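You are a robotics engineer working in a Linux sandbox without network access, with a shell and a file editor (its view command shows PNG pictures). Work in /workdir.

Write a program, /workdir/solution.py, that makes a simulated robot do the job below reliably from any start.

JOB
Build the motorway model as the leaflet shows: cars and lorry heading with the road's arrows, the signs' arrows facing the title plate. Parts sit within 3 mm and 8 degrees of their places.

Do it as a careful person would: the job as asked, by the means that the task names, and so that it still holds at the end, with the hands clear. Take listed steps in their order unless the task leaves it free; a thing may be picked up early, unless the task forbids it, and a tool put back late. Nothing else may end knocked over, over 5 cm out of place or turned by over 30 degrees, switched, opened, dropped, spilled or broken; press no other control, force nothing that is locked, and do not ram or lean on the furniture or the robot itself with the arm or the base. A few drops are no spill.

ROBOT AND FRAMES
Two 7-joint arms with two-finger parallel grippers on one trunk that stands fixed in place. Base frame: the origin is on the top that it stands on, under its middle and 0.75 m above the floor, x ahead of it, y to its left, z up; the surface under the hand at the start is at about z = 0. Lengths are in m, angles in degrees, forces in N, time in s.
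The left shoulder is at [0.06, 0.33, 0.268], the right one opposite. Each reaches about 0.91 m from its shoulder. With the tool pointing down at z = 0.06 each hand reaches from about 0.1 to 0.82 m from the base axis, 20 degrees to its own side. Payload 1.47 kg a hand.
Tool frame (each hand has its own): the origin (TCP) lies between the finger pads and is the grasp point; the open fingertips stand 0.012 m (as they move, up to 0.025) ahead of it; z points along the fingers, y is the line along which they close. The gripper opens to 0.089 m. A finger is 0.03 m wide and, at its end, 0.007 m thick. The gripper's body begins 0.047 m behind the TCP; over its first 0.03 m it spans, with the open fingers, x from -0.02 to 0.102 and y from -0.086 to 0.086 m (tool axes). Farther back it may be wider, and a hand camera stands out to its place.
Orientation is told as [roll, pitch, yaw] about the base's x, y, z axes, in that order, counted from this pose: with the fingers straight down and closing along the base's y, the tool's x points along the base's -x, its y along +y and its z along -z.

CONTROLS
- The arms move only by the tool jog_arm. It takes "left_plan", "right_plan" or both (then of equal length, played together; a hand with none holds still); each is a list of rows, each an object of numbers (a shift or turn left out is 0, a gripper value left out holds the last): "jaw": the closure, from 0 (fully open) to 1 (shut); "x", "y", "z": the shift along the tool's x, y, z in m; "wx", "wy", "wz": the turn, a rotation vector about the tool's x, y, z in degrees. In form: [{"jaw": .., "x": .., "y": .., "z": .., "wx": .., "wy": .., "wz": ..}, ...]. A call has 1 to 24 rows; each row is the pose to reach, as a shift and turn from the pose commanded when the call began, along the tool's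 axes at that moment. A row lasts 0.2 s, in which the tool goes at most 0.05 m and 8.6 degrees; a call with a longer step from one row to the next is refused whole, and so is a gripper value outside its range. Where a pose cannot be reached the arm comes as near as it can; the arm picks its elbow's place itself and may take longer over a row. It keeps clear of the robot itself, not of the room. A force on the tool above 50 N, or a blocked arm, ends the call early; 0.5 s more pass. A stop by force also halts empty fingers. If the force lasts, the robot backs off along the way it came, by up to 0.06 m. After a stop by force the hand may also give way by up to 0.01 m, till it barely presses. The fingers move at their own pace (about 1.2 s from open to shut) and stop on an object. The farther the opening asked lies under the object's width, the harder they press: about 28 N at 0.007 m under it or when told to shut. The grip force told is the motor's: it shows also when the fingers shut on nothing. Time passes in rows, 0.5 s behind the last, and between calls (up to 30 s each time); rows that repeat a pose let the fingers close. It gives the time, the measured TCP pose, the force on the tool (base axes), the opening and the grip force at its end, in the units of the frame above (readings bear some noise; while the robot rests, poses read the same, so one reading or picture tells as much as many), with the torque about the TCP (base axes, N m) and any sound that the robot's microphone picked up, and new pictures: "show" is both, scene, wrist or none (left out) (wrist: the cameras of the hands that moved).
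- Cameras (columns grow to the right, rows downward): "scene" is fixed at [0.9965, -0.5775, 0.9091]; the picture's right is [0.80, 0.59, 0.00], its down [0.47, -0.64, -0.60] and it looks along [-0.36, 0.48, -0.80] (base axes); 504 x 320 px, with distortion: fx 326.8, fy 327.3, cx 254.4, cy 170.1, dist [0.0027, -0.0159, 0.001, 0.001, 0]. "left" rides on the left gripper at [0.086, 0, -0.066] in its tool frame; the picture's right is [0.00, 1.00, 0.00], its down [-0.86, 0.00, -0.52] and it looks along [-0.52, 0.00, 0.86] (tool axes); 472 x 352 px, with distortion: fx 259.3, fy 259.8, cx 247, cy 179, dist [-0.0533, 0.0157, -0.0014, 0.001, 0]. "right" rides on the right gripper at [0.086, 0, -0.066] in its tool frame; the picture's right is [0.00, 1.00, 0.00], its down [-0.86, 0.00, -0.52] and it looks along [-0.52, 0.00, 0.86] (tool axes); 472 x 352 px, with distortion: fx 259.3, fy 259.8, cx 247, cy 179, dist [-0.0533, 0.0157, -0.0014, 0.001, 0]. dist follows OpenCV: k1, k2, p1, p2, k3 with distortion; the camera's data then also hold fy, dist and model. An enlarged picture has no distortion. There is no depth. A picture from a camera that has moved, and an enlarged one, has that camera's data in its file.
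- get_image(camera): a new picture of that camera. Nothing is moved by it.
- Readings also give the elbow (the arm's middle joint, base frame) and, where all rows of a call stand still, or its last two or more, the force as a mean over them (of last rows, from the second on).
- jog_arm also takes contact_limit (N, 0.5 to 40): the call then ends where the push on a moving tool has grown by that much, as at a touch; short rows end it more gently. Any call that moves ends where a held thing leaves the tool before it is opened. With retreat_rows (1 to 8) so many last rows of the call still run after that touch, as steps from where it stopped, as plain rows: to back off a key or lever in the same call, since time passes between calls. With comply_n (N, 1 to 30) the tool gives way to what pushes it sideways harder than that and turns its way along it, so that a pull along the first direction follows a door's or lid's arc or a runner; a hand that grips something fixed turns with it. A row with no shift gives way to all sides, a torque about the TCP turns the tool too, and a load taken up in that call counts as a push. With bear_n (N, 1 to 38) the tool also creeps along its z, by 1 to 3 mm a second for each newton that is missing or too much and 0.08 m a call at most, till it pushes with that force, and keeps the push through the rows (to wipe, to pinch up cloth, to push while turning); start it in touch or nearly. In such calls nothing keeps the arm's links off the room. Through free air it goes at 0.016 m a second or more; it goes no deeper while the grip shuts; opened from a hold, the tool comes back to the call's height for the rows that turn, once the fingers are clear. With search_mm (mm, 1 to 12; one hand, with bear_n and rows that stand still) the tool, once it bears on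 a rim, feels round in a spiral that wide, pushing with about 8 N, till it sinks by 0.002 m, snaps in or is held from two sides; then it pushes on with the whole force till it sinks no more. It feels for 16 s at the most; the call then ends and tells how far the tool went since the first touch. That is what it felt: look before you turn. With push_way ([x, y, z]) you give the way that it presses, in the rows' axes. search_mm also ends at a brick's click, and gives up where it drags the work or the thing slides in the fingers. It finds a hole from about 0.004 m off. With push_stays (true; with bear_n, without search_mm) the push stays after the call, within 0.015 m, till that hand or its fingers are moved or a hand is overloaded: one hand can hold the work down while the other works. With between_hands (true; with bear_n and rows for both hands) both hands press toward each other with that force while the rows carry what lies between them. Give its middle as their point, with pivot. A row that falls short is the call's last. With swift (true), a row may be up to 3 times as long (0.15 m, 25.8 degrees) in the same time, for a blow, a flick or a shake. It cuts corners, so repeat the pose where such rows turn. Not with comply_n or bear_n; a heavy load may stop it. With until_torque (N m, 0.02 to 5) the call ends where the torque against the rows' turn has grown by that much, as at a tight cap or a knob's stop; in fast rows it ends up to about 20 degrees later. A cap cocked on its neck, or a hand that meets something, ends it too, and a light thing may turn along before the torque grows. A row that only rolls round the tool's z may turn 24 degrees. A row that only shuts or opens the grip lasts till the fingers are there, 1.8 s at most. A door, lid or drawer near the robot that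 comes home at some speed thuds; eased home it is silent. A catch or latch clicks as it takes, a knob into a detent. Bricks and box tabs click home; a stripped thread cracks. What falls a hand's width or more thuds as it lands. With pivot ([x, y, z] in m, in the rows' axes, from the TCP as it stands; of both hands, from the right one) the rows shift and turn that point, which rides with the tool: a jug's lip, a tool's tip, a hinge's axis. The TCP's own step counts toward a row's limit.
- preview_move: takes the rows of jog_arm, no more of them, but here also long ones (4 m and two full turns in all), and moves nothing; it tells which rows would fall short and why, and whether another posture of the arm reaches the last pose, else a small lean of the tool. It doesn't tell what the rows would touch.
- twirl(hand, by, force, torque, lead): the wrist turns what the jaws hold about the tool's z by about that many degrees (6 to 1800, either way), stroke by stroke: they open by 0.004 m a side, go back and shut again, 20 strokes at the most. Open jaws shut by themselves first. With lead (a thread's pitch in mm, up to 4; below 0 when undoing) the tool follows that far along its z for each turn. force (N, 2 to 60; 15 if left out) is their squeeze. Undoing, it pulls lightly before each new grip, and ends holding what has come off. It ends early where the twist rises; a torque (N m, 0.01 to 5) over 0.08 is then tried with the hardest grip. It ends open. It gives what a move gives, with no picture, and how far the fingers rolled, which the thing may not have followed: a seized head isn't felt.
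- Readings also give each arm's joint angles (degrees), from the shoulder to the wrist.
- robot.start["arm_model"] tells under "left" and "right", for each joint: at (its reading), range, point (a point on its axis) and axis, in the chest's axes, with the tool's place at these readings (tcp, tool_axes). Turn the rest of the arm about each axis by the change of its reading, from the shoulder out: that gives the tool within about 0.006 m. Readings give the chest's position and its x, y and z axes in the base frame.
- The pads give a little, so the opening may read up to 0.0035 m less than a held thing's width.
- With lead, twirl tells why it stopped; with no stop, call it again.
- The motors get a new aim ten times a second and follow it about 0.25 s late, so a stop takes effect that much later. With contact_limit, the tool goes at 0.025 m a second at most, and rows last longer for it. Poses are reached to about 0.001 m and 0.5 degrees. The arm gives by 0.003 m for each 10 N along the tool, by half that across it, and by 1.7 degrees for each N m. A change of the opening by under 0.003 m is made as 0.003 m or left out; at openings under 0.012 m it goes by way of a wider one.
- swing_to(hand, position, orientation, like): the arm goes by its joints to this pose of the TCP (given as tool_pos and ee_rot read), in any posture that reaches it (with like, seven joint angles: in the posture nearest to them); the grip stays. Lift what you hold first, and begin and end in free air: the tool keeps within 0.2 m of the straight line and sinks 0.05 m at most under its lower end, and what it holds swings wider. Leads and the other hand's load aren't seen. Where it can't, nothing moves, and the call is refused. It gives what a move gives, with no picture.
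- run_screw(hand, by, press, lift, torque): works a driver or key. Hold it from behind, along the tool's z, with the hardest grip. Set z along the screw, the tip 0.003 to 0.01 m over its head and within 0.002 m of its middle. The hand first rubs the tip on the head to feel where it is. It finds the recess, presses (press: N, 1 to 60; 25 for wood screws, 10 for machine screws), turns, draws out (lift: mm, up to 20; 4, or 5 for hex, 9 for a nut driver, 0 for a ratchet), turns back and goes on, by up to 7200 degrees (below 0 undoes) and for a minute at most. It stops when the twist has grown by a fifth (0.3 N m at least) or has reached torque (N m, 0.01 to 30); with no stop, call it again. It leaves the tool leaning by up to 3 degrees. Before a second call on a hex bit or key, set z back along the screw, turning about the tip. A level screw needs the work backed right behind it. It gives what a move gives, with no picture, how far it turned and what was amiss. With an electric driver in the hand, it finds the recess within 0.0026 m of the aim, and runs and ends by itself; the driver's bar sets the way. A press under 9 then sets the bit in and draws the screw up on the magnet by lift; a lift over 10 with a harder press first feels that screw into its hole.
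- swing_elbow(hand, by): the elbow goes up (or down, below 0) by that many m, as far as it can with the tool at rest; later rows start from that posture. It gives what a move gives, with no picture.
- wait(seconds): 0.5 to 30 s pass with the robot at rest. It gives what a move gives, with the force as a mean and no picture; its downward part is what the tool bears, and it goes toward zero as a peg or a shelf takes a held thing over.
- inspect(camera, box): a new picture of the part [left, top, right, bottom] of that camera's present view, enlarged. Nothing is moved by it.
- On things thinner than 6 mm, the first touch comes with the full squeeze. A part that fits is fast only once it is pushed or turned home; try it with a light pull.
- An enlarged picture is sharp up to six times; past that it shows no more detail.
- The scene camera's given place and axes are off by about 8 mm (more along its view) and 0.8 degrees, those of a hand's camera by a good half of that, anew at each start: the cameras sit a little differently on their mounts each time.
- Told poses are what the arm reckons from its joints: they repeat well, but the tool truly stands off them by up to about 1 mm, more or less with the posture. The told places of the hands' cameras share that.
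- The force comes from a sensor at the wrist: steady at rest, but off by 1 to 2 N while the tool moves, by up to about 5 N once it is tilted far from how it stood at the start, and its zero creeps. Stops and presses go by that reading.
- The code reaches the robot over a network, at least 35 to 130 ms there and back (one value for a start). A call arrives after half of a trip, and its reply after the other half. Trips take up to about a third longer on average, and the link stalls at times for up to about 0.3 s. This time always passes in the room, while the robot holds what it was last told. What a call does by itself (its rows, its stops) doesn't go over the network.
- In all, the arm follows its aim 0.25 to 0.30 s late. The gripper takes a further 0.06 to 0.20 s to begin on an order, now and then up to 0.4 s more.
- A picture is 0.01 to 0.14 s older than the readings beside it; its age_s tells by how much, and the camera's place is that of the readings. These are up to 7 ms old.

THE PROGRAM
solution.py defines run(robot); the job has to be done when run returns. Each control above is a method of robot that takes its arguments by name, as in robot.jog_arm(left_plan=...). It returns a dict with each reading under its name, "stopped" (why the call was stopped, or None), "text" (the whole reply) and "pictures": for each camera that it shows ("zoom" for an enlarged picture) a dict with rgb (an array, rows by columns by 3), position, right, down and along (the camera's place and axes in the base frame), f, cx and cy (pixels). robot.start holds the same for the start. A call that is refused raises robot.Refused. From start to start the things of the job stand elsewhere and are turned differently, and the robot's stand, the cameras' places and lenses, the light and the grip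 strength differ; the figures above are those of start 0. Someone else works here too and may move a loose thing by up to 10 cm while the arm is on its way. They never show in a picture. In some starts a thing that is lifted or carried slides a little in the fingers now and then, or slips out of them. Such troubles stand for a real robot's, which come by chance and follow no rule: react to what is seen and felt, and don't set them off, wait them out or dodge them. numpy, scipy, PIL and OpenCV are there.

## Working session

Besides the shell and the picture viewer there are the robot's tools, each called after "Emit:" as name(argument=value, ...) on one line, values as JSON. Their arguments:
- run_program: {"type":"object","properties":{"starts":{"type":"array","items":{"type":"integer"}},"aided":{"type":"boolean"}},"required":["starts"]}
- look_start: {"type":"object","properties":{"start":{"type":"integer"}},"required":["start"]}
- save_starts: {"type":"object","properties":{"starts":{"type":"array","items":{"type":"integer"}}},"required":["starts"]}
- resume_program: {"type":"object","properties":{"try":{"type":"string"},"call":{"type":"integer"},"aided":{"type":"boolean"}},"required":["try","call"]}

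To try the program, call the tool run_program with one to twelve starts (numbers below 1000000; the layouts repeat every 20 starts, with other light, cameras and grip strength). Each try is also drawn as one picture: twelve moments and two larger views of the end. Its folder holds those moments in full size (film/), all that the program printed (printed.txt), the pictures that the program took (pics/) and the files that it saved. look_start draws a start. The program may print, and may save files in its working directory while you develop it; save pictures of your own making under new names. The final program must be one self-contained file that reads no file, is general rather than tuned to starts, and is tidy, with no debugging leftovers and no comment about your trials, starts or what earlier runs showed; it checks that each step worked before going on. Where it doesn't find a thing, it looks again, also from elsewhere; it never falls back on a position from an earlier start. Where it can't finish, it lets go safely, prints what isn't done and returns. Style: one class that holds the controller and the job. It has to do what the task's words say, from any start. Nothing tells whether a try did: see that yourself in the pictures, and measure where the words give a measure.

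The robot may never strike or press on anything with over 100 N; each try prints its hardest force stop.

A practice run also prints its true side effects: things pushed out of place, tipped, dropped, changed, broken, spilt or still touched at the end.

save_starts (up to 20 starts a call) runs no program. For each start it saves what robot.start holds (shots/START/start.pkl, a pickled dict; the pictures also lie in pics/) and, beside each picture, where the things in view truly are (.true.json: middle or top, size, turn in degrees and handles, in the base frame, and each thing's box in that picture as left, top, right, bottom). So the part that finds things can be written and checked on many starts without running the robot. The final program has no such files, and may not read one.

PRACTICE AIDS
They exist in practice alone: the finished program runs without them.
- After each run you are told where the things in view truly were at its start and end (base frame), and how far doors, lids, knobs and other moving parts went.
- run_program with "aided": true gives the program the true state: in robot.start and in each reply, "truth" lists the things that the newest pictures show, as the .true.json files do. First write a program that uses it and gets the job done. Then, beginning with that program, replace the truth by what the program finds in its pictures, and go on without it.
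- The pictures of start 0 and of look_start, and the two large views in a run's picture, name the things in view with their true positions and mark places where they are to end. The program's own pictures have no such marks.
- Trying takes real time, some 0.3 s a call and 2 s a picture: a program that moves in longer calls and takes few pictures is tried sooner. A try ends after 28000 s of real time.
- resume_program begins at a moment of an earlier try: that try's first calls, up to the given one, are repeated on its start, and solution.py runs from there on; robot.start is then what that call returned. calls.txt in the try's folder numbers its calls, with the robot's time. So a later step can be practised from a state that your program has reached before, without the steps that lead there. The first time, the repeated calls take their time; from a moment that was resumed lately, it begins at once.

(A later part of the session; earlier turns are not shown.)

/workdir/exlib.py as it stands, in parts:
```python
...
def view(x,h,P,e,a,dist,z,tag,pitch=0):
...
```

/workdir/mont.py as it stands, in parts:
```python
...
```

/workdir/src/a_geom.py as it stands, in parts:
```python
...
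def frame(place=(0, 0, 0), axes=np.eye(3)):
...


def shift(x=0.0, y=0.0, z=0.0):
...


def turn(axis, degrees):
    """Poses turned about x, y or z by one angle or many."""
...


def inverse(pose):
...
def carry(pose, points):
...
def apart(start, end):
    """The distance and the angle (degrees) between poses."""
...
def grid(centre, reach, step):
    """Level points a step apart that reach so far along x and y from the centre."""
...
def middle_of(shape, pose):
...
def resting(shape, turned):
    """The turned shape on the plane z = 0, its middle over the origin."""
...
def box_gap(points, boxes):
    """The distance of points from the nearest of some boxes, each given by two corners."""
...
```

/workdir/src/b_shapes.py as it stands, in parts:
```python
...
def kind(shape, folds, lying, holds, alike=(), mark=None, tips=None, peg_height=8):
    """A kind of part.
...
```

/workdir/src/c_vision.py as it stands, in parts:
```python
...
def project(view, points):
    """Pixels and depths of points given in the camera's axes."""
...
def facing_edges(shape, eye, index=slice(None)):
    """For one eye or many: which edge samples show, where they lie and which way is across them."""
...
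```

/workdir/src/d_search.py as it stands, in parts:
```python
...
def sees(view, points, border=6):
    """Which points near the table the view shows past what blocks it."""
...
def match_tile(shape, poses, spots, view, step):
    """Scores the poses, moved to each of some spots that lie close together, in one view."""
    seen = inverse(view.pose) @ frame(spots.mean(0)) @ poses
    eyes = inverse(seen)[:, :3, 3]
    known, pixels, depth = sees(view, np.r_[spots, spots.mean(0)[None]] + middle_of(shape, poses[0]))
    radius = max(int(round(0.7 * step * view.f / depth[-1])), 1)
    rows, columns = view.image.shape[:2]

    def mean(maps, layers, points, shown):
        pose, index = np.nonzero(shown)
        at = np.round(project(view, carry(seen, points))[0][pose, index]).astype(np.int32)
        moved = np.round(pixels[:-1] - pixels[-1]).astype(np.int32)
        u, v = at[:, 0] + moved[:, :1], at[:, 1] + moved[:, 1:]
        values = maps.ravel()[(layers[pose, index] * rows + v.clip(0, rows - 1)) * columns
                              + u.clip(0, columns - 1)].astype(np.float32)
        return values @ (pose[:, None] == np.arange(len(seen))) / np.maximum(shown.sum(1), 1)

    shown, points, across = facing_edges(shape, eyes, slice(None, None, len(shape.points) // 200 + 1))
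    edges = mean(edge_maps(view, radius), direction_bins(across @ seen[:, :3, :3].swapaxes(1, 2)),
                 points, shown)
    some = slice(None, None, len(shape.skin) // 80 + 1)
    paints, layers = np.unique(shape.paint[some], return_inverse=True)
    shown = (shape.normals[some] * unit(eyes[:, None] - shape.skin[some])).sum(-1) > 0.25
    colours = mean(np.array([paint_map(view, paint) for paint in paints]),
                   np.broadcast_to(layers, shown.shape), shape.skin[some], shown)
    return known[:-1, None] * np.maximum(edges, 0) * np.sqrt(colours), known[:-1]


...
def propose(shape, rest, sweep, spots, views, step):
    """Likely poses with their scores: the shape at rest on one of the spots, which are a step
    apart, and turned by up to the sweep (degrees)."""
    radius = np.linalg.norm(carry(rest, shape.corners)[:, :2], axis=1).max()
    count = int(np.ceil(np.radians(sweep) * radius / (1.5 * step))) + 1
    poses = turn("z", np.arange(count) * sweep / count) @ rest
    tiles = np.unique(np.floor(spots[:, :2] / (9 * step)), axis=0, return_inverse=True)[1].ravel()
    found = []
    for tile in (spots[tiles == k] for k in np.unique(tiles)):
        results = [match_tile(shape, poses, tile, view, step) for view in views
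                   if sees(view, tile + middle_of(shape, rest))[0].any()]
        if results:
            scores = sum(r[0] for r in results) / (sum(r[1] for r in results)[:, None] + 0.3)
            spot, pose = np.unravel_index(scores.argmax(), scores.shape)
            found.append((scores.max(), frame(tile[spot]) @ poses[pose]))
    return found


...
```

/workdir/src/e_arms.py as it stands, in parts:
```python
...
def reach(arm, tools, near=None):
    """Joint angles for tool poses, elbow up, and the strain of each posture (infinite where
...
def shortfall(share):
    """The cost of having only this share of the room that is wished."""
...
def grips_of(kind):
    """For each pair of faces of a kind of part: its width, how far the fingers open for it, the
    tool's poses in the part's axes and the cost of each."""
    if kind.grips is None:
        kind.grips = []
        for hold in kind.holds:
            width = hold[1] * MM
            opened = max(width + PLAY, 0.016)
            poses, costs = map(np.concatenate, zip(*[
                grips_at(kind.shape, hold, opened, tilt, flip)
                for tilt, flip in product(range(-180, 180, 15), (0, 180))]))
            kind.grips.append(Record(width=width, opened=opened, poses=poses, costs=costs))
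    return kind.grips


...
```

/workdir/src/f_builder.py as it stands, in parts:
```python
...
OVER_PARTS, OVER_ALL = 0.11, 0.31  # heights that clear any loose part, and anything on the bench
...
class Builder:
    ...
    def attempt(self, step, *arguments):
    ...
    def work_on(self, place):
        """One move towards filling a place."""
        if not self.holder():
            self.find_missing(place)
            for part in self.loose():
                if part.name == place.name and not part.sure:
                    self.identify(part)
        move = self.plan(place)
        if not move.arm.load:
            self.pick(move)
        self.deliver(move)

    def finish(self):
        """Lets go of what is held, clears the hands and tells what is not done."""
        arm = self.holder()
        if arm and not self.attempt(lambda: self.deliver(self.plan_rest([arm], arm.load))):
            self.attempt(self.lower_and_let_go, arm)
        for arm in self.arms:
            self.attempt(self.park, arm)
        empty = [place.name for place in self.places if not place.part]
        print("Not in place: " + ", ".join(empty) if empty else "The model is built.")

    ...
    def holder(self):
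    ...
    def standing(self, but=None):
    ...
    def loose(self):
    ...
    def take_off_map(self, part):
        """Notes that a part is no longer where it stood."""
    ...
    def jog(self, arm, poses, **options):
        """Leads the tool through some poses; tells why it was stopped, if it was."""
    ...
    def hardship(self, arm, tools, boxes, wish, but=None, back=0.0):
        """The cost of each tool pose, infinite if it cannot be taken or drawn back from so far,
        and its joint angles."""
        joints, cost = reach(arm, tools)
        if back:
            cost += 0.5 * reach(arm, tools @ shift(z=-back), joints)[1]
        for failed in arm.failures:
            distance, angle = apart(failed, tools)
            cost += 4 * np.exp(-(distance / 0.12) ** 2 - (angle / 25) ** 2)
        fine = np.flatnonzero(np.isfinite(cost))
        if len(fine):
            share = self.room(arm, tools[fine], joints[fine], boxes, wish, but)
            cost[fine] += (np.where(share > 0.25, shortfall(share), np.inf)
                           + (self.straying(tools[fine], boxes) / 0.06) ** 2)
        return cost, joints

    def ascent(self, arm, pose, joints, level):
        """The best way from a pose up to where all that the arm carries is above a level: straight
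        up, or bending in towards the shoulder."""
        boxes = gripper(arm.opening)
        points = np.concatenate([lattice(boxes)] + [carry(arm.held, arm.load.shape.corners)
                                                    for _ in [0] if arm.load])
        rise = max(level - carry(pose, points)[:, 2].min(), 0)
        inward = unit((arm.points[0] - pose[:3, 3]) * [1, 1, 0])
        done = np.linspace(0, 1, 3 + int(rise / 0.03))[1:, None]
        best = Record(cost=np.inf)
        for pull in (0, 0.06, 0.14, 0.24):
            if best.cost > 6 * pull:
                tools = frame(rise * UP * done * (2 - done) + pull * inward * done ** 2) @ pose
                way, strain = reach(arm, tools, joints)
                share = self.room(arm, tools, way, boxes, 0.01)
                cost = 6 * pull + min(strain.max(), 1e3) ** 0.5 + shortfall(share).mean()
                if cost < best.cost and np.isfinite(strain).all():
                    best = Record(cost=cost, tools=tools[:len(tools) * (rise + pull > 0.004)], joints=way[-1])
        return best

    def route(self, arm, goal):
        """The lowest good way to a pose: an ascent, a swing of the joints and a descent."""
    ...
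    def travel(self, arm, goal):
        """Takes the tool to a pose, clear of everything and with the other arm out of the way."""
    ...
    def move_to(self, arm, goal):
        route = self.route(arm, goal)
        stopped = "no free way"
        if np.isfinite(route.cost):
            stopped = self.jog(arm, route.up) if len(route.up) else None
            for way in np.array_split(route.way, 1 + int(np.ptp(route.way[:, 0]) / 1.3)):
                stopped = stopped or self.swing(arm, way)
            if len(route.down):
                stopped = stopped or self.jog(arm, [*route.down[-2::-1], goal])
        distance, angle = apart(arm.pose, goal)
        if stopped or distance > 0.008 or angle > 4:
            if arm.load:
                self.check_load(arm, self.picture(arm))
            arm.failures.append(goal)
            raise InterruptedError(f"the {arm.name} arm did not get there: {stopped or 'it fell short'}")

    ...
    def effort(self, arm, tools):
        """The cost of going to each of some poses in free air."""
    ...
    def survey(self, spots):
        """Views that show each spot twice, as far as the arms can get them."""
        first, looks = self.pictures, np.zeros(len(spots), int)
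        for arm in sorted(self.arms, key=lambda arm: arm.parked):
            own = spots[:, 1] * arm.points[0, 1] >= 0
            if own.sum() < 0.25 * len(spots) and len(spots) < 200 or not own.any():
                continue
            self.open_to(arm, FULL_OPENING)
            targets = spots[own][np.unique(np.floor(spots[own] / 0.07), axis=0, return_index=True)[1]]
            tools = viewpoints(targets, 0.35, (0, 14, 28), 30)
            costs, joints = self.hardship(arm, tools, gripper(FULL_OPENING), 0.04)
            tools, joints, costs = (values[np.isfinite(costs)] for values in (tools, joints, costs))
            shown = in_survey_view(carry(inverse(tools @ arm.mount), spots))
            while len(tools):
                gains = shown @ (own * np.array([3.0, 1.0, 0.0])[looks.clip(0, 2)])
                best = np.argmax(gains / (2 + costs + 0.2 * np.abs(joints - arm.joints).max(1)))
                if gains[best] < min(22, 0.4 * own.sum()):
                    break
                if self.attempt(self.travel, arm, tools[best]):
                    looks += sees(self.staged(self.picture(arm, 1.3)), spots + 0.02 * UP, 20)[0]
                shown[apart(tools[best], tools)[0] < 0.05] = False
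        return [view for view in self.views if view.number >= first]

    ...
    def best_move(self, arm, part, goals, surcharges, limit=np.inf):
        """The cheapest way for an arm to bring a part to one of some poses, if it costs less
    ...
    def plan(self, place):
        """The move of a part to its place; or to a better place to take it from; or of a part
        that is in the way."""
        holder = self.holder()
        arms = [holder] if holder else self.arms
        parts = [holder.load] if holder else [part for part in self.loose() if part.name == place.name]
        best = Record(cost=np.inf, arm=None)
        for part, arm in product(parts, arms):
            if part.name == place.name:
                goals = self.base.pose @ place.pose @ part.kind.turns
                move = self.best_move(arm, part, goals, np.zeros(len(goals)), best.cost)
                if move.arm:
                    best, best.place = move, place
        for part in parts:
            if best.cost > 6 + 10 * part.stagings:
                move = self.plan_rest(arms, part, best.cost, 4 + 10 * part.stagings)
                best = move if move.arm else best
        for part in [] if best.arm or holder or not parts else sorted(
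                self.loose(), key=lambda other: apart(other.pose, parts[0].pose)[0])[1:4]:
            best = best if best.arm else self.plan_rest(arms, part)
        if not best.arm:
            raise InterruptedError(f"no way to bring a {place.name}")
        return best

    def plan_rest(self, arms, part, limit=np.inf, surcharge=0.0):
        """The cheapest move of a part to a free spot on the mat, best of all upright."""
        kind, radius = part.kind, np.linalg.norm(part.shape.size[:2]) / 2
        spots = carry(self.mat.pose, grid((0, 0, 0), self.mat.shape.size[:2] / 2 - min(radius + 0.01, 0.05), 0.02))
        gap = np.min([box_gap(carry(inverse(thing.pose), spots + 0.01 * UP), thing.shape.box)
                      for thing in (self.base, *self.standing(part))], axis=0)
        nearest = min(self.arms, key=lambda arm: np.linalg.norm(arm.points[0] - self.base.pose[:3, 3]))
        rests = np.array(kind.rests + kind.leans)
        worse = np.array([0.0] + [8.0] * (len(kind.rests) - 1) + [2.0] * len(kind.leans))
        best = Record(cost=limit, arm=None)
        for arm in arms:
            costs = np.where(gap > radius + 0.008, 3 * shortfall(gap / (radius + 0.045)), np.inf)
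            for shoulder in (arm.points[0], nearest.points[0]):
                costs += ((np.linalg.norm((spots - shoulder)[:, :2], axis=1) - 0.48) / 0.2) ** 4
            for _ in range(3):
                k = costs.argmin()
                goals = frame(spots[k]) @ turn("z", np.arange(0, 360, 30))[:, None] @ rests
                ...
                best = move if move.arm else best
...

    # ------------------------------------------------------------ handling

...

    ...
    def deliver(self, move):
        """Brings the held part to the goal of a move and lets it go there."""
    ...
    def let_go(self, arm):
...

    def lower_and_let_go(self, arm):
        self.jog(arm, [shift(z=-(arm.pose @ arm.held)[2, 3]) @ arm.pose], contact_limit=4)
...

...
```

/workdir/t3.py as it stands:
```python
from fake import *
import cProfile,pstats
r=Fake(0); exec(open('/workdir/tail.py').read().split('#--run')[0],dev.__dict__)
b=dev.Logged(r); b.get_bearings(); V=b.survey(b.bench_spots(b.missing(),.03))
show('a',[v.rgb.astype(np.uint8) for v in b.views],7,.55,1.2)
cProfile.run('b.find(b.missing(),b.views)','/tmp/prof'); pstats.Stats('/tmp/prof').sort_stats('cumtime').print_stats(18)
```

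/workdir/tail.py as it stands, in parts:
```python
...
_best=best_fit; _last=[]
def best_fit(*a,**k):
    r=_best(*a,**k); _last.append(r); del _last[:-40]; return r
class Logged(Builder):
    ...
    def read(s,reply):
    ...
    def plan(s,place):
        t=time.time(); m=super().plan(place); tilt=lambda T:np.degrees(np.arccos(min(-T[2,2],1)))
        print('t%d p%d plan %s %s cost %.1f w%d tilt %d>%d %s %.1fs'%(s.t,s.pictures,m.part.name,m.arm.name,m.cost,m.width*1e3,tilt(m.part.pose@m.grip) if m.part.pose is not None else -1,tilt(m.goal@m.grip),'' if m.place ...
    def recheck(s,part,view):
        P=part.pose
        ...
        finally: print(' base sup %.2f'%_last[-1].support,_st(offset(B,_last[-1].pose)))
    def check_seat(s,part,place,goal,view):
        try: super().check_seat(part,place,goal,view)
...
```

View /workdir/v/a.png

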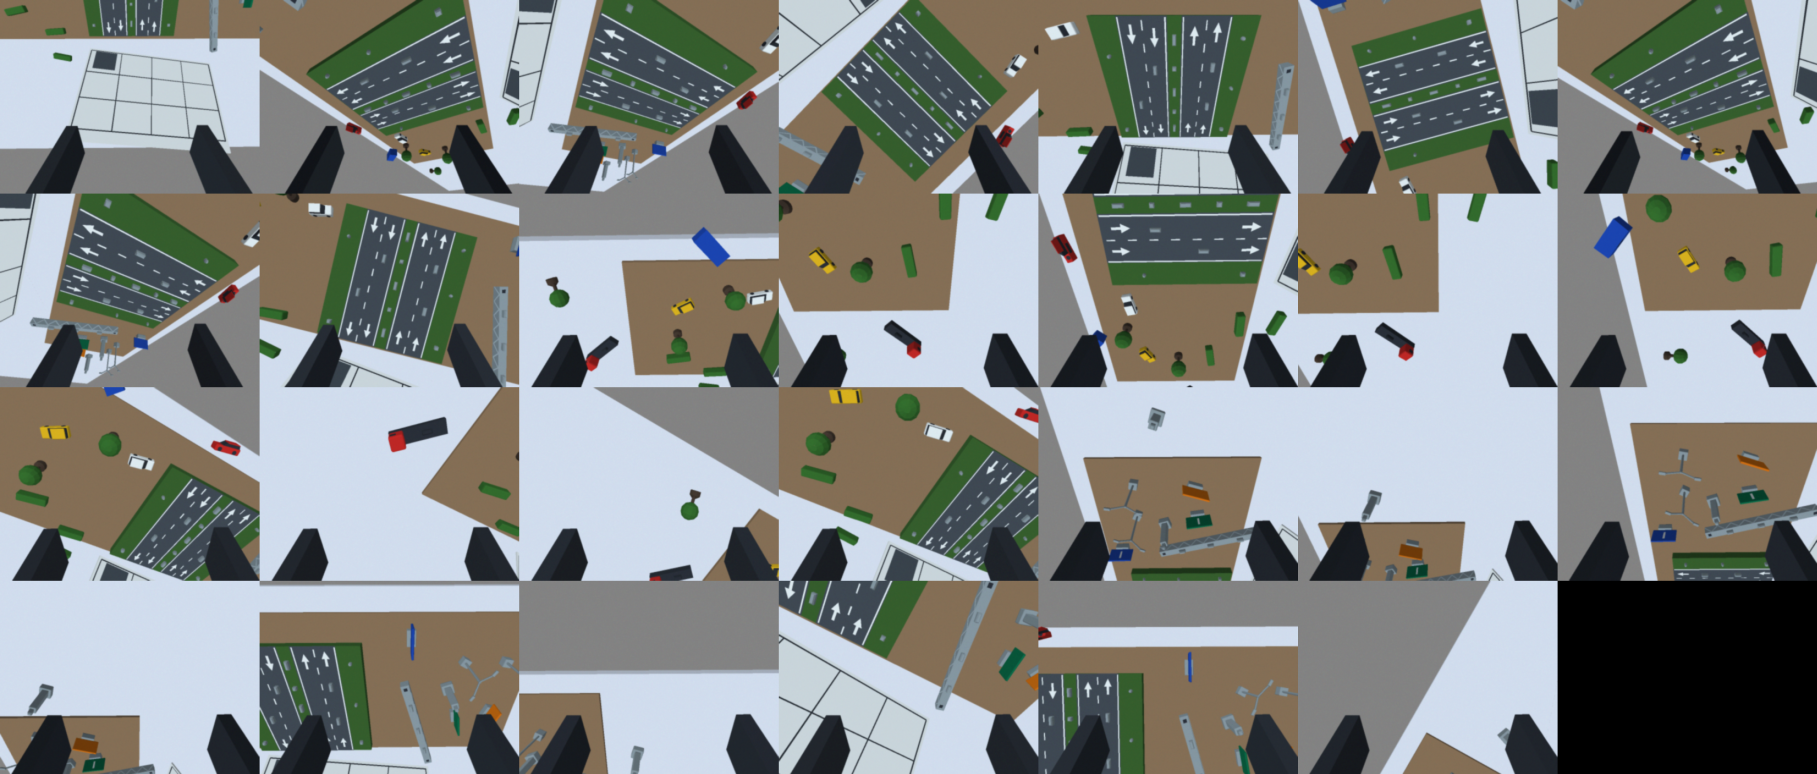

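```bash
cd /workdir; python3 - <<'E'
s=open('src/d_search.py').read()
old=s[s.index("    found = []\n    for tile in (spots"):s.index("def best_fit")]
new='''    known, _, depths = map(np.array, zip(*[sees(view, spots + middle_of(shape, rest)) for view in views]))
    detail = known * np.array([[view.f] for view in views]) / depths
    found = []
    for tile in (tiles == k for k in np.unique(tiles)):
        results = [match_tile(shape, poses, spots[tile], views[k], step)
                   for k in np.argsort(-detail[:, tile].sum(1))[:2] if known[k, tile].any()]
        if results:
            scores = sum(r[0] for r in results) / (sum(r[1] for r in results)[:, None] + 0.3)
            spot, pose = np.unravel_index(scores.argmax(), scores.shape)
            found.append((scores.max(), frame(spots[tile][spot]) @ poses[pose]))
    return found


'''
s=s.replace(old,new)
open('src/d_search.py','w').write(s)

s=open('src/f_builder.py').read()
s=s.replace('''        """Views that show each spot twice, as far as the arms can get them."""
        first, looks = self.pictures, np.zeros(len(spots), int)
''','''        """Views that show each spot, and those near the mat twice, as far as the arms get them."""
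        first, looks = self.pictures, np.zeros(len(spots), int)
        near = box_gap(carry(inverse(self.mat.pose), spots), self.mat.shape.box) < 0.09
''')
s=s.replace('''                gains = shown @ (own * np.array([3.0, 1.0, 0.0])[looks.clip(0, 2)])
''','''                gains = shown @ (own * ((looks == 0) * (1.5 + 1.5 * near) + (looks == 1) * near))
''')
s=s.replace("if gains[best] < min(22, 0.4 * own.sum()):","if gains[best] < min(30, 0.4 * own.sum()):")
s=s.replace('''        arm = self.holder()
        if arm and not self.attempt(lambda: self.deliver(self.plan_rest([arm], arm.load))):
            self.attempt(self.lower_and_let_go, arm)
''','''        if self.holder():
            self.attempt(self.put_aside, self.holder())
''')
s=s.replace('''        move = self.plan(place)
        if not move.arm.load:
''','''        move = self.plan(place)
        if not move.arm:
            if self.holder():
                self.put_aside(self.holder())
            raise InterruptedError(f"no way to bring a {place.name}")
        if not move.arm.load:
''')
s=s.replace('''        if not best.arm:
            raise InterruptedError(f"no way to bring a {place.name}")
        return best
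''','''        return best
''')
old=s[s.index("    def plan_rest("):s.index("    # ------------------------------------------------------------ handling")]
new='''    def free_spots(self, arm, part):
        """The three best spots on the mat for an arm to put a part down, with their costs."""
        radius = np.linalg.norm(part.shape.size[:2]) / 2
        spots = carry(self.mat.pose, grid(0, self.mat.shape.size[:2] / 2 - min(radius + 0.01, 0.05), 0.02))
        gap = np.min([box_gap(carry(inverse(thing.pose), spots + 0.01 * UP), thing.shape.box)
                      for thing in (self.base, *self.standing(part))], axis=0)
        costs = np.where(gap > radius + 0.008, 3 * shortfall(gap / (radius + 0.045)), np.inf)
        builder = min(self.arms, key=lambda arm: np.linalg.norm(arm.points[0] - self.base.pose[:3, 3]))
        for shoulder in (arm.points[0], builder.points[0]):
            costs += ((np.linalg.norm((spots - shoulder)[:, :2], axis=1) - 0.48) / 0.2) ** 4
        for _ in range(3):
            best = costs.argmin()
            yield spots[best], costs[best]
            costs[np.linalg.norm(spots - spots[best], axis=1) < 0.06] = np.inf

    def plan_rest(self, arms, part, limit=np.inf, surcharge=0.0):
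        """The cheapest move of a part to a free spot, best of all upright."""
        rests = np.array(part.kind.rests + part.kind.leans)
        worse = np.array([0.0] + [8.0] * (len(part.kind.rests) - 1) + [2.0] * len(part.kind.leans))
        rests = (turn("z", np.arange(0, 360, 30))[:, None] @ rests).reshape(-1, 4, 4)
        best = Record(cost=limit, arm=None)
        for arm in arms:
            for spot, cost in self.free_spots(arm, part):
                move = self.best_move(arm, part, frame(spot) @ rests,
                                      np.tile(worse, 12) + cost + surcharge, best.cost)
                best = move if move.arm else best
        return best

'''
s=s.replace(old,new)
old=s[s.index("    def lower_and_let_go("):s.index("    def check_seat(")]
new='''    def put_aside(self, arm):
        """Sets the held part down on a free spot, just as it hangs."""
        part, (spot, _) = arm.load, next(self.free_spots(arm, arm.load))
        turned = turn("z", np.arange(0, 360, 15)) @ frame(axes=(arm.pose @ arm.held)[:3, :3])
        tools = np.array([frame(spot) @ resting(part.shape, way) for way in turned]) @ inverse(arm.held)
        high = shift(z=OVER_PARTS + 0.02) @ tools
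        best = self.effort(arm, high).argmin()
        self.travel(arm, high[best])
        self.jog(arm, [shift(z=-0.003) @ tools[best]], contact_limit=4)
        self.let_go(arm)
        self.take_off_map(part)

'''
s=s.replace(old,new)
open('src/f_builder.py','w').write(s)
s=open('tail.py').read()
s=s.replace("m=super().plan(place); tilt","m=super().plan(place)\n        if not m.arm: return m\n        tilt")
open('tail.py','w').write(s)
E
(timeout 570 python3 fake.py 4 > f4.txt 2>&1 &) ; timeout 570 python3 fake.py 0 2>&1 | tail -n +10
```

```text
 cal left sup 0.90 (502.1 0.0 22.0 | 0.0 0.0 90.0) (2.0 -3.6 -1.8 | -0.1 -0.3 0.5)
 cal left sup 0.84 (502.1 0.0 22.0 | 0.0 0.0 90.0) (2.0 -3.6 -1.8 | -0.1 -0.3 0.5)
 find 22 views 281s: hedge 439,328,9/0, hedge 383,232,3/0, hedge 304,235,167/0, white car 609,179,-168/0, yellow car 588,326,30/0, red car 704,67,-14/88, lorry 458,511,43/0, container 708,288,-37/90, tree 513,333,-9/0, tree 625,566,-168/77, tree 623,241,-8/0, post 540,-291,19/0, post 546,-510,73/0, beam 438,-237,15/0, blue sign 642,-215,0/0, green sign 470,-314,10/0, orange sign 480,-382,-17/0, lamp 597,-389,169/0, lamp 596,-314,151/0
 recheck 0.90 (0.0 0.1 0.1 | 0.0 0.1 0.0)
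 recheck 0.86 (0.1 -0.1 -0.0 | 0.1 0.0 0.1)
 ident hedge 2 looks (439.0 329.0 6.1 | 0.0 -0.0 10.0)
 recheck 0.88 (-0.1 -0.0 0.1 | -0.0 0.0 -0.2)
 ident hedge 1 looks (384.0 233.0 6.1 | 0.1 0.0 3.9)
 recheck 0.85 (0.1 -0.1 0.1 | -0.0 -0.1 0.1)
 ident hedge 1 looks (304.0 235.9 0.0 | -0.0 -0.0 168.1)
t90 p27 plan hedge right cost 1.0 w16 tilt 0>0  0.4s
 recheck 0.90 (0.2 -0.1 -0.1 | -0.0 -0.0 0.2)
 load w15.0 firm 0.71 slid 0.75 (0.1 0.2 0.1 | -0.5 -0.0 -0.1)
 base sup 0.92 (-0.1 0.2 -0.1 | -0.0 -0.0 0.0)
The hedge is in place.
 seat 0.61 (-0.1 -0.0 0.1 | 0.2 -0.1 -0.3)
t115 p30 plan hedge left cost 2.1 w16 tilt 0>0  0.2s
 recheck 0.90 (0.1 -0.0 -0.1 | -0.0 0.0 -0.2)
 load w15.0 firm 0.68 slid 0.78 (0.2 -1.0 1.1 | -1.0 -0.0 0.1)
 base sup 0.92 (0.0 -0.1 -0.1 | -0.0 0.0 0.0)
The hedge is in place.
 seat 0.61 (0.2 0.1 -0.0 | 0.0 -0.4 0.1)
t143 p33 plan hedge left cost 3.6 w16 tilt 0>0  0.3s
 recheck 0.90 (0.2 -0.2 0.0 | 0.0 -0.0 -0.2)
 load w15.0 firm 0.69 slid 0.72 (0.1 -0.1 0.0 | 0.2 0.0 0.0)
 base sup 0.96 (0.1 0.0 -0.2 | -0.0 0.0 0.0)
The hedge is in place.
 seat 0.59 (0.9 -0.4 0.5 | -0.5 0.5 -0.1)
 ident white car 0 looks (609.9 180.0 6.1 | 0.0 -0.0 -168.2)
t169 p36 plan white car left cost 1.0 w18 tilt 0>0  0.3s
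 recheck 0.79 (-0.3 -0.1 -0.1 | -0.0 0.0 -0.1)
 load w17.0 firm 0.73 slid 0.73 (-0.2 0.1 -0.0 | -0.0 0.0 0.0)
 base sup 0.95 (0.0 0.1 -0.0 | -0.0 -0.0 -0.0)
The white car is in place.
 seat 0.77 (-0.3 -0.2 -0.2 | -0.3 0.8 -0.2)
 ident yellow car 0 looks (588.0 327.0 6.1 | -0.1 -0.0 30.0)
t193 p39 plan yellow car left cost 1.0 w18 tilt 0>0  0.3s
 recheck 0.77 (0.0 -0.0 -0.1 | 0.1 -0.0 0.1)
 load w17.0 firm 0.74 slid 0.74 (-0.2 0.0 -0.0 | 0.0 -0.0 -0.0)
 base sup 0.95 (0.0 -0.1 -0.2 | -0.0 -0.0 -0.0)
The yellow car is in place.
 seat 0.75 (-0.0 -0.1 0.4 | -0.6 0.1 -0.1)
 ident red car 0 looks (696.6 65.1 9.3 | -17.6 88.2 -3.7)
t216 p42 plan red car left cost 14.2 w44 tilt 1>0 STAGE (394.7 204.2 15.0 | 30.0 90.0 0.0) 0.9s
 recheck 0.73 (0.2 -0.2 0.3 | -0.7 0.4 -0.3)
 load w43.0 firm 0.36 slid 0.36 (0.0 0.0 0.0 | -0.1 0.2 0.0)
 recheck 0.77 (-0.3 -0.1 -0.1 | -0.7 -1.7 -0.7)
t237 p45 plan red car left cost 21.5 w44 tilt 28>35 STAGE (402.0 203.5 9.2 | 0.0 25.0 -90.0) 0.7s
 recheck 0.75 (-0.1 -0.0 0.2 | -0.1 0.4 0.4)
 load w43.0 firm 0.74 slid 0.73 (0.1 0.1 0.0 | -0.1 0.5 -0.0)
 recheck 0.68 (6.1 0.0 0.0 | -0.1 0.0 0.1)
 recheck 0.74 (-0.3 -0.1 0.0 | 0.0 -0.0 -0.1)
 ident red car 1 looks (402.0 200.0 5.9 | -0.1 -0.1 -89.9)
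t263 p49 plan red car left cost 1.3 w18 tilt 0>0  0.1s
 recheck 0.86 (-0.2 -0.1 0.1 | 0.1 0.1 -0.1)
 load w17.0 firm 0.81 slid 0.83 (-0.1 0.1 0.0 | 0.1 -0.0 -0.1)
 base sup 0.94 (-0.2 -0.0 0.0 | 0.0 -0.0 0.0)
The red car is in place.
 seat 0.81 (0.1 0.2 0.3 | -0.1 -0.2 0.0)
 ident lorry 0 looks (458.8 511.6 0.1 | 0.1 -0.1 43.9)
t288 p52 plan lorry left cost 3.0 w24 tilt 15>15  0.4s
 recheck 0.77 (0.4 0.1 -0.0 | -0.0 0.1 0.1)
 load w23.0 firm 0.68 slid 0.68 (0.1 -0.1 -0.0 | -0.1 -0.1 0.0)
 base sup 0.95 (0.2 0.1 0.0 | 0.0 -0.1 -0.0)
The lorry is in place.
 seat 0.73 (-0.0 -0.0 -0.0 | 0.1 -0.1 -0.0)
 ident container 0 looks (699.6 296.9 11.4 | 1.5 -89.2 134.3)
t313 p55 plan container left cost 11.7 w61 tilt 14>50 STAGE (424.8 204.7 10.9 | -0.0 -25.0 60.0) 1.0s
 recheck 0.84 (0.1 -0.1 -0.2 | 0.2 -0.8 0.1)
   !! jog falls short
 recheck 0.83 (0.0 0.0 0.0 | 0.0 -0.0 -0.0)
Setback: no grip on the container: the fingers shut to 0 mm
t325 p57 plan container left cost 17.4 w61 tilt 0>64 STAGE (499.3 204.7 10.9 | 0.0 -25.0 120.0) 1.1s
 recheck 0.86 (-0.1 0.1 0.1 | 0.1 0.4 -0.3)
 load w60.0 firm 0.79 slid 0.79 (0.3 -0.1 0.1 | -0.0 -0.3 0.0)
 recheck 0.87 (-8.0 -0.0 0.0 | 0.0 -0.0 0.1)
 ident container 0 looks (502.1 200.0 6.0 | 0.0 -0.0 120.1)
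t345 p60 plan container left cost 0.7 w23 tilt 0>0  0.1s
 recheck 0.84 (-0.1 0.1 0.0 | -0.0 0.0 -0.0)
 load w22.1 firm 0.81 slid 0.81 (-0.0 -0.1 -0.1 | -0.1 -0.1 0.0)
 base sup 0.95 (-0.2 -0.1 -0.0 | -0.0 -0.0 0.0)
The container is in place.
 seat 0.42 (-0.2 1.0 1.3 | 0.5 0.6 -0.1)
 ident tree 0 looks (514.0 333.9 6.0 | -0.0 0.0 -9.8)
 ident tree 0 looks (652.8 572.6 9.4 | -0.8 78.1 -168.3)
 ident tree 0 looks (624.1 242.0 5.9 | 0.0 -0.1 -14.5)
t368 p63 plan tree left cost 0.2 w34 tilt 0>0  0.2s
 recheck 0.79 (0.0 -0.0 0.1 | 0.0 0.1 -1.4)
 load w32.0 firm 0.65 slid 0.65 (0.1 -0.2 0.2 | 0.1 -0.0 -0.0)
 base sup 0.93 (0.0 -0.0 -0.2 | -0.0 0.0 -0.0)
The tree is in place.
 seat 0.68 (0.1 -0.3 0.7 | 0.2 -0.1 -1.0)
t390 p66 plan tree left cost 0.3 w34 tilt 0>0  0.1s
 recheck 0.79 (0.0 -0.0 0.0 | 0.0 -0.0 -0.4)
 load w31.9 firm 0.70 slid 0.70 (0.0 -0.1 0.1 | 0.0 0.0 0.0)
 base sup 0.96 (-0.0 0.1 0.0 | 0.0 0.0 -0.0)
The tree is in place.
 seat 0.73 (0.1 0.0 -0.1 | 0.0 -0.0 -0.2)
t411 p69 plan blue sign right cost 1.4 w3 tilt 0>0 STAGE (622.1 -240.0 6.0 | 0.0 0.0 0.0) 0.5s
 recheck 0.83 (0.0 -0.1 0.3 | 0.2 -0.0 0.1)
 load w2.0 firm 0.84 slid 0.84 (0.2 -0.0 0.0 | 0.1 0.0 -0.3)
 recheck 0.83 (-0.2 0.1 0.0 | 0.1 -0.0 0.0)
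t434 p72 plan blue sign right cost 0.3 w3 tilt 0>0 STAGE (622.1 -240.0 6.0 | 0.0 0.0 0.0) 0.4s
 recheck 0.81 (0.1 -0.0 0.0 | -0.1 -0.0 0.2)
 load w2.0 firm 0.80 slid 0.84 (0.1 -0.1 -0.0 | 0.1 0.0 -0.1)
 recheck 0.82 (-0.2 0.2 0.3 | 0.2 0.0 -0.3)
t451 p75 plan blue sign right cost 0.3 w3 tilt 0>0 STAGE (622.1 -240.0 6.0 | 0.0 0.0 0.0) 0.5s
 recheck 0.81 (0.0 -0.0 0.0 | -0.1 -0.0 0.3)
 load w2.0 firm 0.82 slid 0.82 (0.1 -0.1 -0.0 | 0.1 0.0 -0.1)
 recheck 0.82 (-0.1 0.2 0.3 | 0.2 -0.0 -0.3)
t468 p78 plan blue sign right cost 0.3 w3 tilt 0>0 STAGE (622.1 -240.0 6.0 | 0.0 0.0 0.0) 0.4s
 recheck 0.81 (-0.0 -0.0 0.0 | -0.1 -0.0 0.3)
 load w2.0 firm 0.83 slid 0.83 (0.1 -0.1 -0.0 | 0.1 0.0 -0.1)
 recheck 0.83 (-0.0 0.2 0.3 | 0.2 -0.0 -0.3)
t484 p81 plan blue sign right cost 0.3 w3 tilt 0>0 STAGE (622.1 -240.0 6.0 | 0.0 0.0 0.0) 0.5s
 recheck 0.81 (-0.1 -0.0 0.0 | -0.1 -0.0 0.3)
 load w2.0 firm 0.84 slid 0.84 (0.1 -0.1 -0.0 | 0.1 0.1 -0.1)
 recheck 0.83 (-0.2 0.2 0.3 | 0.2 0.1 -0.3)
t501 p84 plan blue sign right cost 0.3 w3 tilt 0>0 STAGE (622.1 -240.0 6.0 | 0.0 0.0 0.0) 0.5s
 recheck 0.81 (-0.0 -0.0 0.0 | -0.1 -0.0 0.3)
 load w2.0 firm 0.82 slid 0.84 (0.1 -0.1 -0.0 | 0.1 0.0 -0.1)
 recheck 0.83 (-0.0 0.2 0.3 | 0.1 -0.0 -0.3)
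t518 p87 plan blue sign right cost 0.3 w3 tilt 0>0 STAGE (622.1 -240.0 6.0 | 0.0 0.0 0.0) 0.5s
 recheck 0.81 (-0.1 -0.0 0.0 | -0.1 -0.0 0.3)
 load w2.0 firm 0.81 slid 0.84 (0.1 -0.1 -0.0 | 0.1 0.1 -0.1)
 recheck 0.83 (-0.2 0.2 0.3 | 0.2 0.0 -0.3)
t535 p90 plan blue sign right cost 0.3 w3 tilt 0>0 STAGE (622.1 -240.0 6.0 | 0.0 0.0 0.0) 0.4s
 recheck 0.81 (-0.0 -0.0 -0.0 | -0.1 0.0 0.3)
 load w2.0 firm 0.84 slid 0.84 (0.1 -0.1 -0.0 | 0.1 0.1 -0.1)
 recheck 0.83 (-0.1 0.2 0.3 | 0.2 0.0 -0.3)
t552 p93 plan blue sign right cost 0.3 w3 tilt 0>0 STAGE (622.1 -240.0 6.0 | 0.0 0.0 0.0) 0.5s
 recheck 0.81 (-0.1 -0.0 -0.0 | -0.1 0.0 0.3)
 load w2.0 firm 0.81 slid 0.84 (0.1 -0.1 -0.0 | 0.1 0.0 -0.1)
 recheck 0.83 (-0.1 0.2 0.3 | 0.2 -0.0 -0.3)
t568 p96 plan blue sign right cost 0.3 w3 tilt 0>0 STAGE (622.1 -240.0 6.0 | 0.0 0.0 0.0) 0.5s
 recheck 0.81 (-0.1 -0.0 0.0 | -0.1 0.0 0.3)
 load w2.0 firm 0.84 slid 0.84 (0.1 -0.1 -0.0 | 0.1 0.1 -0.1)
 recheck 0.82 (-0.2 0.2 0.3 | 0.2 0.1 -0.3)
t585 p99 plan blue sign right cost 0.3 w3 tilt 0>0 STAGE (622.1 -240.0 6.0 | 0.0 0.0 0.0) 0.5s
 recheck 0.81 (0.1 -0.0 0.0 | -0.1 -0.0 0.3)
 load w2.0 firm 0.83 slid 0.84 (0.1 -0.1 -0.0 | 0.1 0.0 -0.1)
 recheck 0.82 (-0.1 0.2 0.3 | 0.1 0.0 -0.3)
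t602 p102 plan blue sign right cost 0.3 w3 tilt 0>0 STAGE (622.1 -240.0 6.0 | 0.0 0.0 0.0) 0.5s
 recheck 0.81 (0.0 -0.0 0.0 | -0.1 -0.0 0.3)
 load w2.0 firm 0.81 slid 0.83 (0.1 -0.1 -0.0 | 0.1 0.1 -0.1)
 recheck 0.82 (-0.2 0.2 0.3 | 0.2 0.1 -0.3)
Giving up: the tree does not get to its place
Not in place: tree, post, post, beam, blue sign, green sign, orange sign, lamp, lamp
== layout 0 home 10 robot t 622 cpu 374 pics 105 calls 570 ['jog falls short'] errs [0.2 1.1 0.2 0.1 0.1 0.  0.1 0.  0.3 0. ]
```

```bash
cd /workdir; grep -v -E "^ (recheck|load|base|seat|cal|ident)|is in place" f4.txt | cut -c1-220; python3 - <<'E'
s=open('src/d_search.py').read()
old=s[s.index("        pose, index = np.nonzero(shown)\n"):s.index("    shown, points, across = facing_edges(shape, eyes")]
new='''        shown[:, 0] = True
        pose, index = np.nonzero(shown)
        at = np.round(project(view, carry(seen, points))[0][pose, index]).astype(np.int32)
        moved = np.round(pixels[:-1] - pixels[-1]).astype(np.int32)
        u, v = (at[:, 0] + moved[:, :1]).clip(0, columns - 1), (at[:, 1] + moved[:, 1:]).clip(0, rows - 1)
        values = maps.take((layers[pose, index].astype(np.int32) * rows + v) * columns + u)
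        counts = shown.sum(1)
        return np.add.reduceat(values, np.cumsum(counts) - counts, 1, np.float32) / counts

'''
s=s.replace(old,new)
open('src/d_search.py','w').write(s)

s=open('src/e_arms.py').read()
s=s.replace('''            kind.grips.append(Record(width=width, opened=opened, poses=poses, costs=costs))
''','''            kind.grips += [Record(width=width, opened=opened, poses=turned @ poses, costs=costs)
                           for turned in kind.turns[:(kind.folds + 1) // 2]]
''')
open('src/e_arms.py','w').write(s)

s=open('src/f_builder.py').read()
s=s.replace('''        for part in [] if best.arm or holder or not parts else sorted(
                self.loose(), key=lambda other: apart(other.pose, parts[0].pose)[0])[1:4]:
            best = best if best.arm else self.plan_rest(arms, part)
        return best
''','''        if parts and not best.arm and not holder:
            for other in sorted(self.loose(), key=lambda other: apart(other.pose, parts[0].pose)[0]):
                if not best.arm and not other.stagings and apart(other.pose, parts[0].pose)[0] < 0.2:
                    best = self.plan_rest(arms, other)
        return best
''')
s=s.replace('''            cost += 0.5 * reach(arm, tools @ shift(z=-back), joints)[1]
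''','''            drawn, strain = reach(arm, tools @ shift(z=-back), joints)
            cost += 0.5 * strain + np.abs(drawn - joints)[:, 4] ** 2 * 8
''')
s=s.replace('''                cost = 6 * pull + min(strain.max(), 1e3) ** 0.5 + shortfall(share).mean()
                if cost < best.cost and np.isfinite(strain).all():
''','''                cost = (6 * pull + strain.max() ** 0.5 + shortfall(share).mean()
                        + 2 * np.abs(way - joints)[:, 4].max() ** 2)
                if cost < best.cost:
''')
s=s.replace('''            stopped = self.jog(arm, route.up) if len(route.up) else None
''','''            stopped = self.jog(arm, route.up) if len(route.up) else None
            if not stopped and len(route.up) and np.abs(arm.joints - route.way[0]).max() > 0.3:
                return self.move_to(arm, goal)
''')
open('src/f_builder.py','w').write(s)
E
sed -i 's/^show(.*$//' t3.py; python3 t3.py | cut -c1-150 | tail -24
```

```text
 leaf 0.63 (318.4 -328.7 2.0 | 60.0 0.0 97.8) mat (525.6 -278.8 6.0 | 0.0 0.0 -0.2)
 find 22 views 281s: hedge 432,-43,105/0, hedge 284,-60,29/179, hedge 363,58,41/4, white car 669,-21,77/0, yellow car 669,-173,-124/0, red car 462,122,-8/0, lorry 387,156,-117/7, container 505,-114,-11/179, tree 646,118,
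t96 p27 plan hedge right cost 1.0 w16 tilt 0>0  0.4s
t120 p30 plan hedge right cost 1.2 w16 tilt 3>0  0.4s
t144 p33 plan hedge right cost 4.0 w56 tilt 15>15  0.3s
t167 p36 plan white car right cost 1.4 w18 tilt 0>0  0.3s
t199 p39 plan yellow car right cost 1.0 w18 tilt 0>0  0.3s
t221 p42 plan red car right cost 1.5 w18 tilt 0>0  0.3s
t247 p45 plan lorry right cost 2.5 w24 tilt 13>15  0.4s
t273 p48 plan container right cost 0.8 w23 tilt 0>0  0.4s
t296 p51 plan tree right cost 0.3 w34 tilt 0>0  0.3s
t321 p55 plan tree right cost 2.4 w34 tilt 29>29  0.1s
t346 p58 plan blue sign right cost 0.4 w3 tilt 0>0 STAGE (522.1 -519.9 6.0 | 0.0 0.0 0.0) 0.5s
t367 p61 plan blue sign right cost 0.3 w3 tilt 0>0 STAGE (522.1 -519.9 6.0 | 0.0 0.0 0.0) 0.3s
t384 p64 plan blue sign right cost 0.3 w3 tilt 0>0 STAGE (522.1 -519.9 6.0 | 0.0 0.0 0.0) 0.3s
t401 p67 plan blue sign right cost 0.3 w3 tilt 0>0 STAGE (522.1 -519.9 6.0 | 0.0 0.0 0.0) 0.3s
t417 p70 plan blue sign right cost 0.3 w3 tilt 0>0 STAGE (522.1 -519.9 6.0 | 0.0 0.0 0.0) 0.3s
t434 p73 plan blue sign right cost 0.3 w3 tilt 0>0 STAGE (522.1 -519.9 6.0 | 0.0 0.0 0.0) 0.3s
t451 p76 plan blue sign right cost 0.3 w3 tilt 0>0 STAGE (522.1 -519.9 6.0 | 0.0 0.0 0.0) 0.3s
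t468 p79 plan blue sign right cost 0.3 w3 tilt 0>0 STAGE (522.1 -519.9 6.0 | 0.0 0.0 0.0) 0.3s
t485 p82 plan blue sign right cost 0.3 w3 tilt 0>0 STAGE (522.1 -519.9 6.0 | 0.0 0.0 0.0) 0.3s
t501 p85 plan blue sign right cost 0.3 w3 tilt 0>0 STAGE (522.1 -519.9 6.0 | 0.0 0.0 0.0) 0.3s
t518 p88 plan blue sign right cost 0.3 w3 tilt 0>0 STAGE (522.1 -519.9 6.0 | 0.0 0.0 0.0) 0.3s
t535 p91 plan blue sign right cost 0.3 w3 tilt 0>0 STAGE (522.1 -519.9 6.0 | 0.0 0.0 0.0) 0.3s
Giving up: the tree does not get to its place
Not in place: tree, post, post, beam, blue sign, green sign, orange sign, lamp, lamp
== layout 4 home 10 robot t 555 cpu 363 pics 94 calls 506 [] errs [0.5 1.3 0.1 0.3 0.1 0.3 0.  0.2 0.2 0.2]
   Ordered by: cumulative time
   List reduced from 278 to 18 due to restriction <18>

   ncalls  tottime  percall  cumtime  percall filename:lineno(function)
        1    0.000    0.000   67.068   67.068 {built-in method builtins.exec}
        1    0.000    0.000   67.068   67.068 <string>:1(<module>)
        1    0.001    0.001   67.068   67.068 <string>:17(find)
        1    0.005    0.005   67.067   67.067 /workdir/src/f_builder.py:473(find)
       37    0.835    0.023   46.491    1.257 /workdir/src/d_search.py:151(propose)
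     9572    1.880    0.000   44.883    0.005 /workdir/src/d_search.py:106(match_tile)
    19144    5.656    0.000   20.098    0.001 /workdir/src/d_search.py:114(mean)
    13670    5.103    0.000   14.792    0.001 /workdir/src/c_vision.py:42(facing_edges)
   332797   12.140    0.000   12.140    0.000 {method 'reduce' of 'numpy.ufunc' objects}
      151    0.003    0.000   11.219    0.074 /workdir/src/f_builder.py:505(refine)
      207    0.001    0.000   11.194    0.054 <string>:7(best_fit)
      207    0.005    0.000   11.192    0.054 /workdir/src/d_search.py:171(best_fit)
       37    0.443    0.012    9.131    0.247 /workdir/src/d_search.py:135(sift)
      207    0.215    0.001    8.414    0.041 /workdir/src/c_vision.py:113(fit)
     4098    0.141    0.000    6.938    0.002 /workdir/src/c_vision.py:68(outline)
     4849    0.291    0.000    6.549    0.001 /workdir/src/c_vision.py:54(visible)
    77411    0.070    0.000    6.391    0.000 {method 'sum' of 'numpy.ndarray' objects}
```

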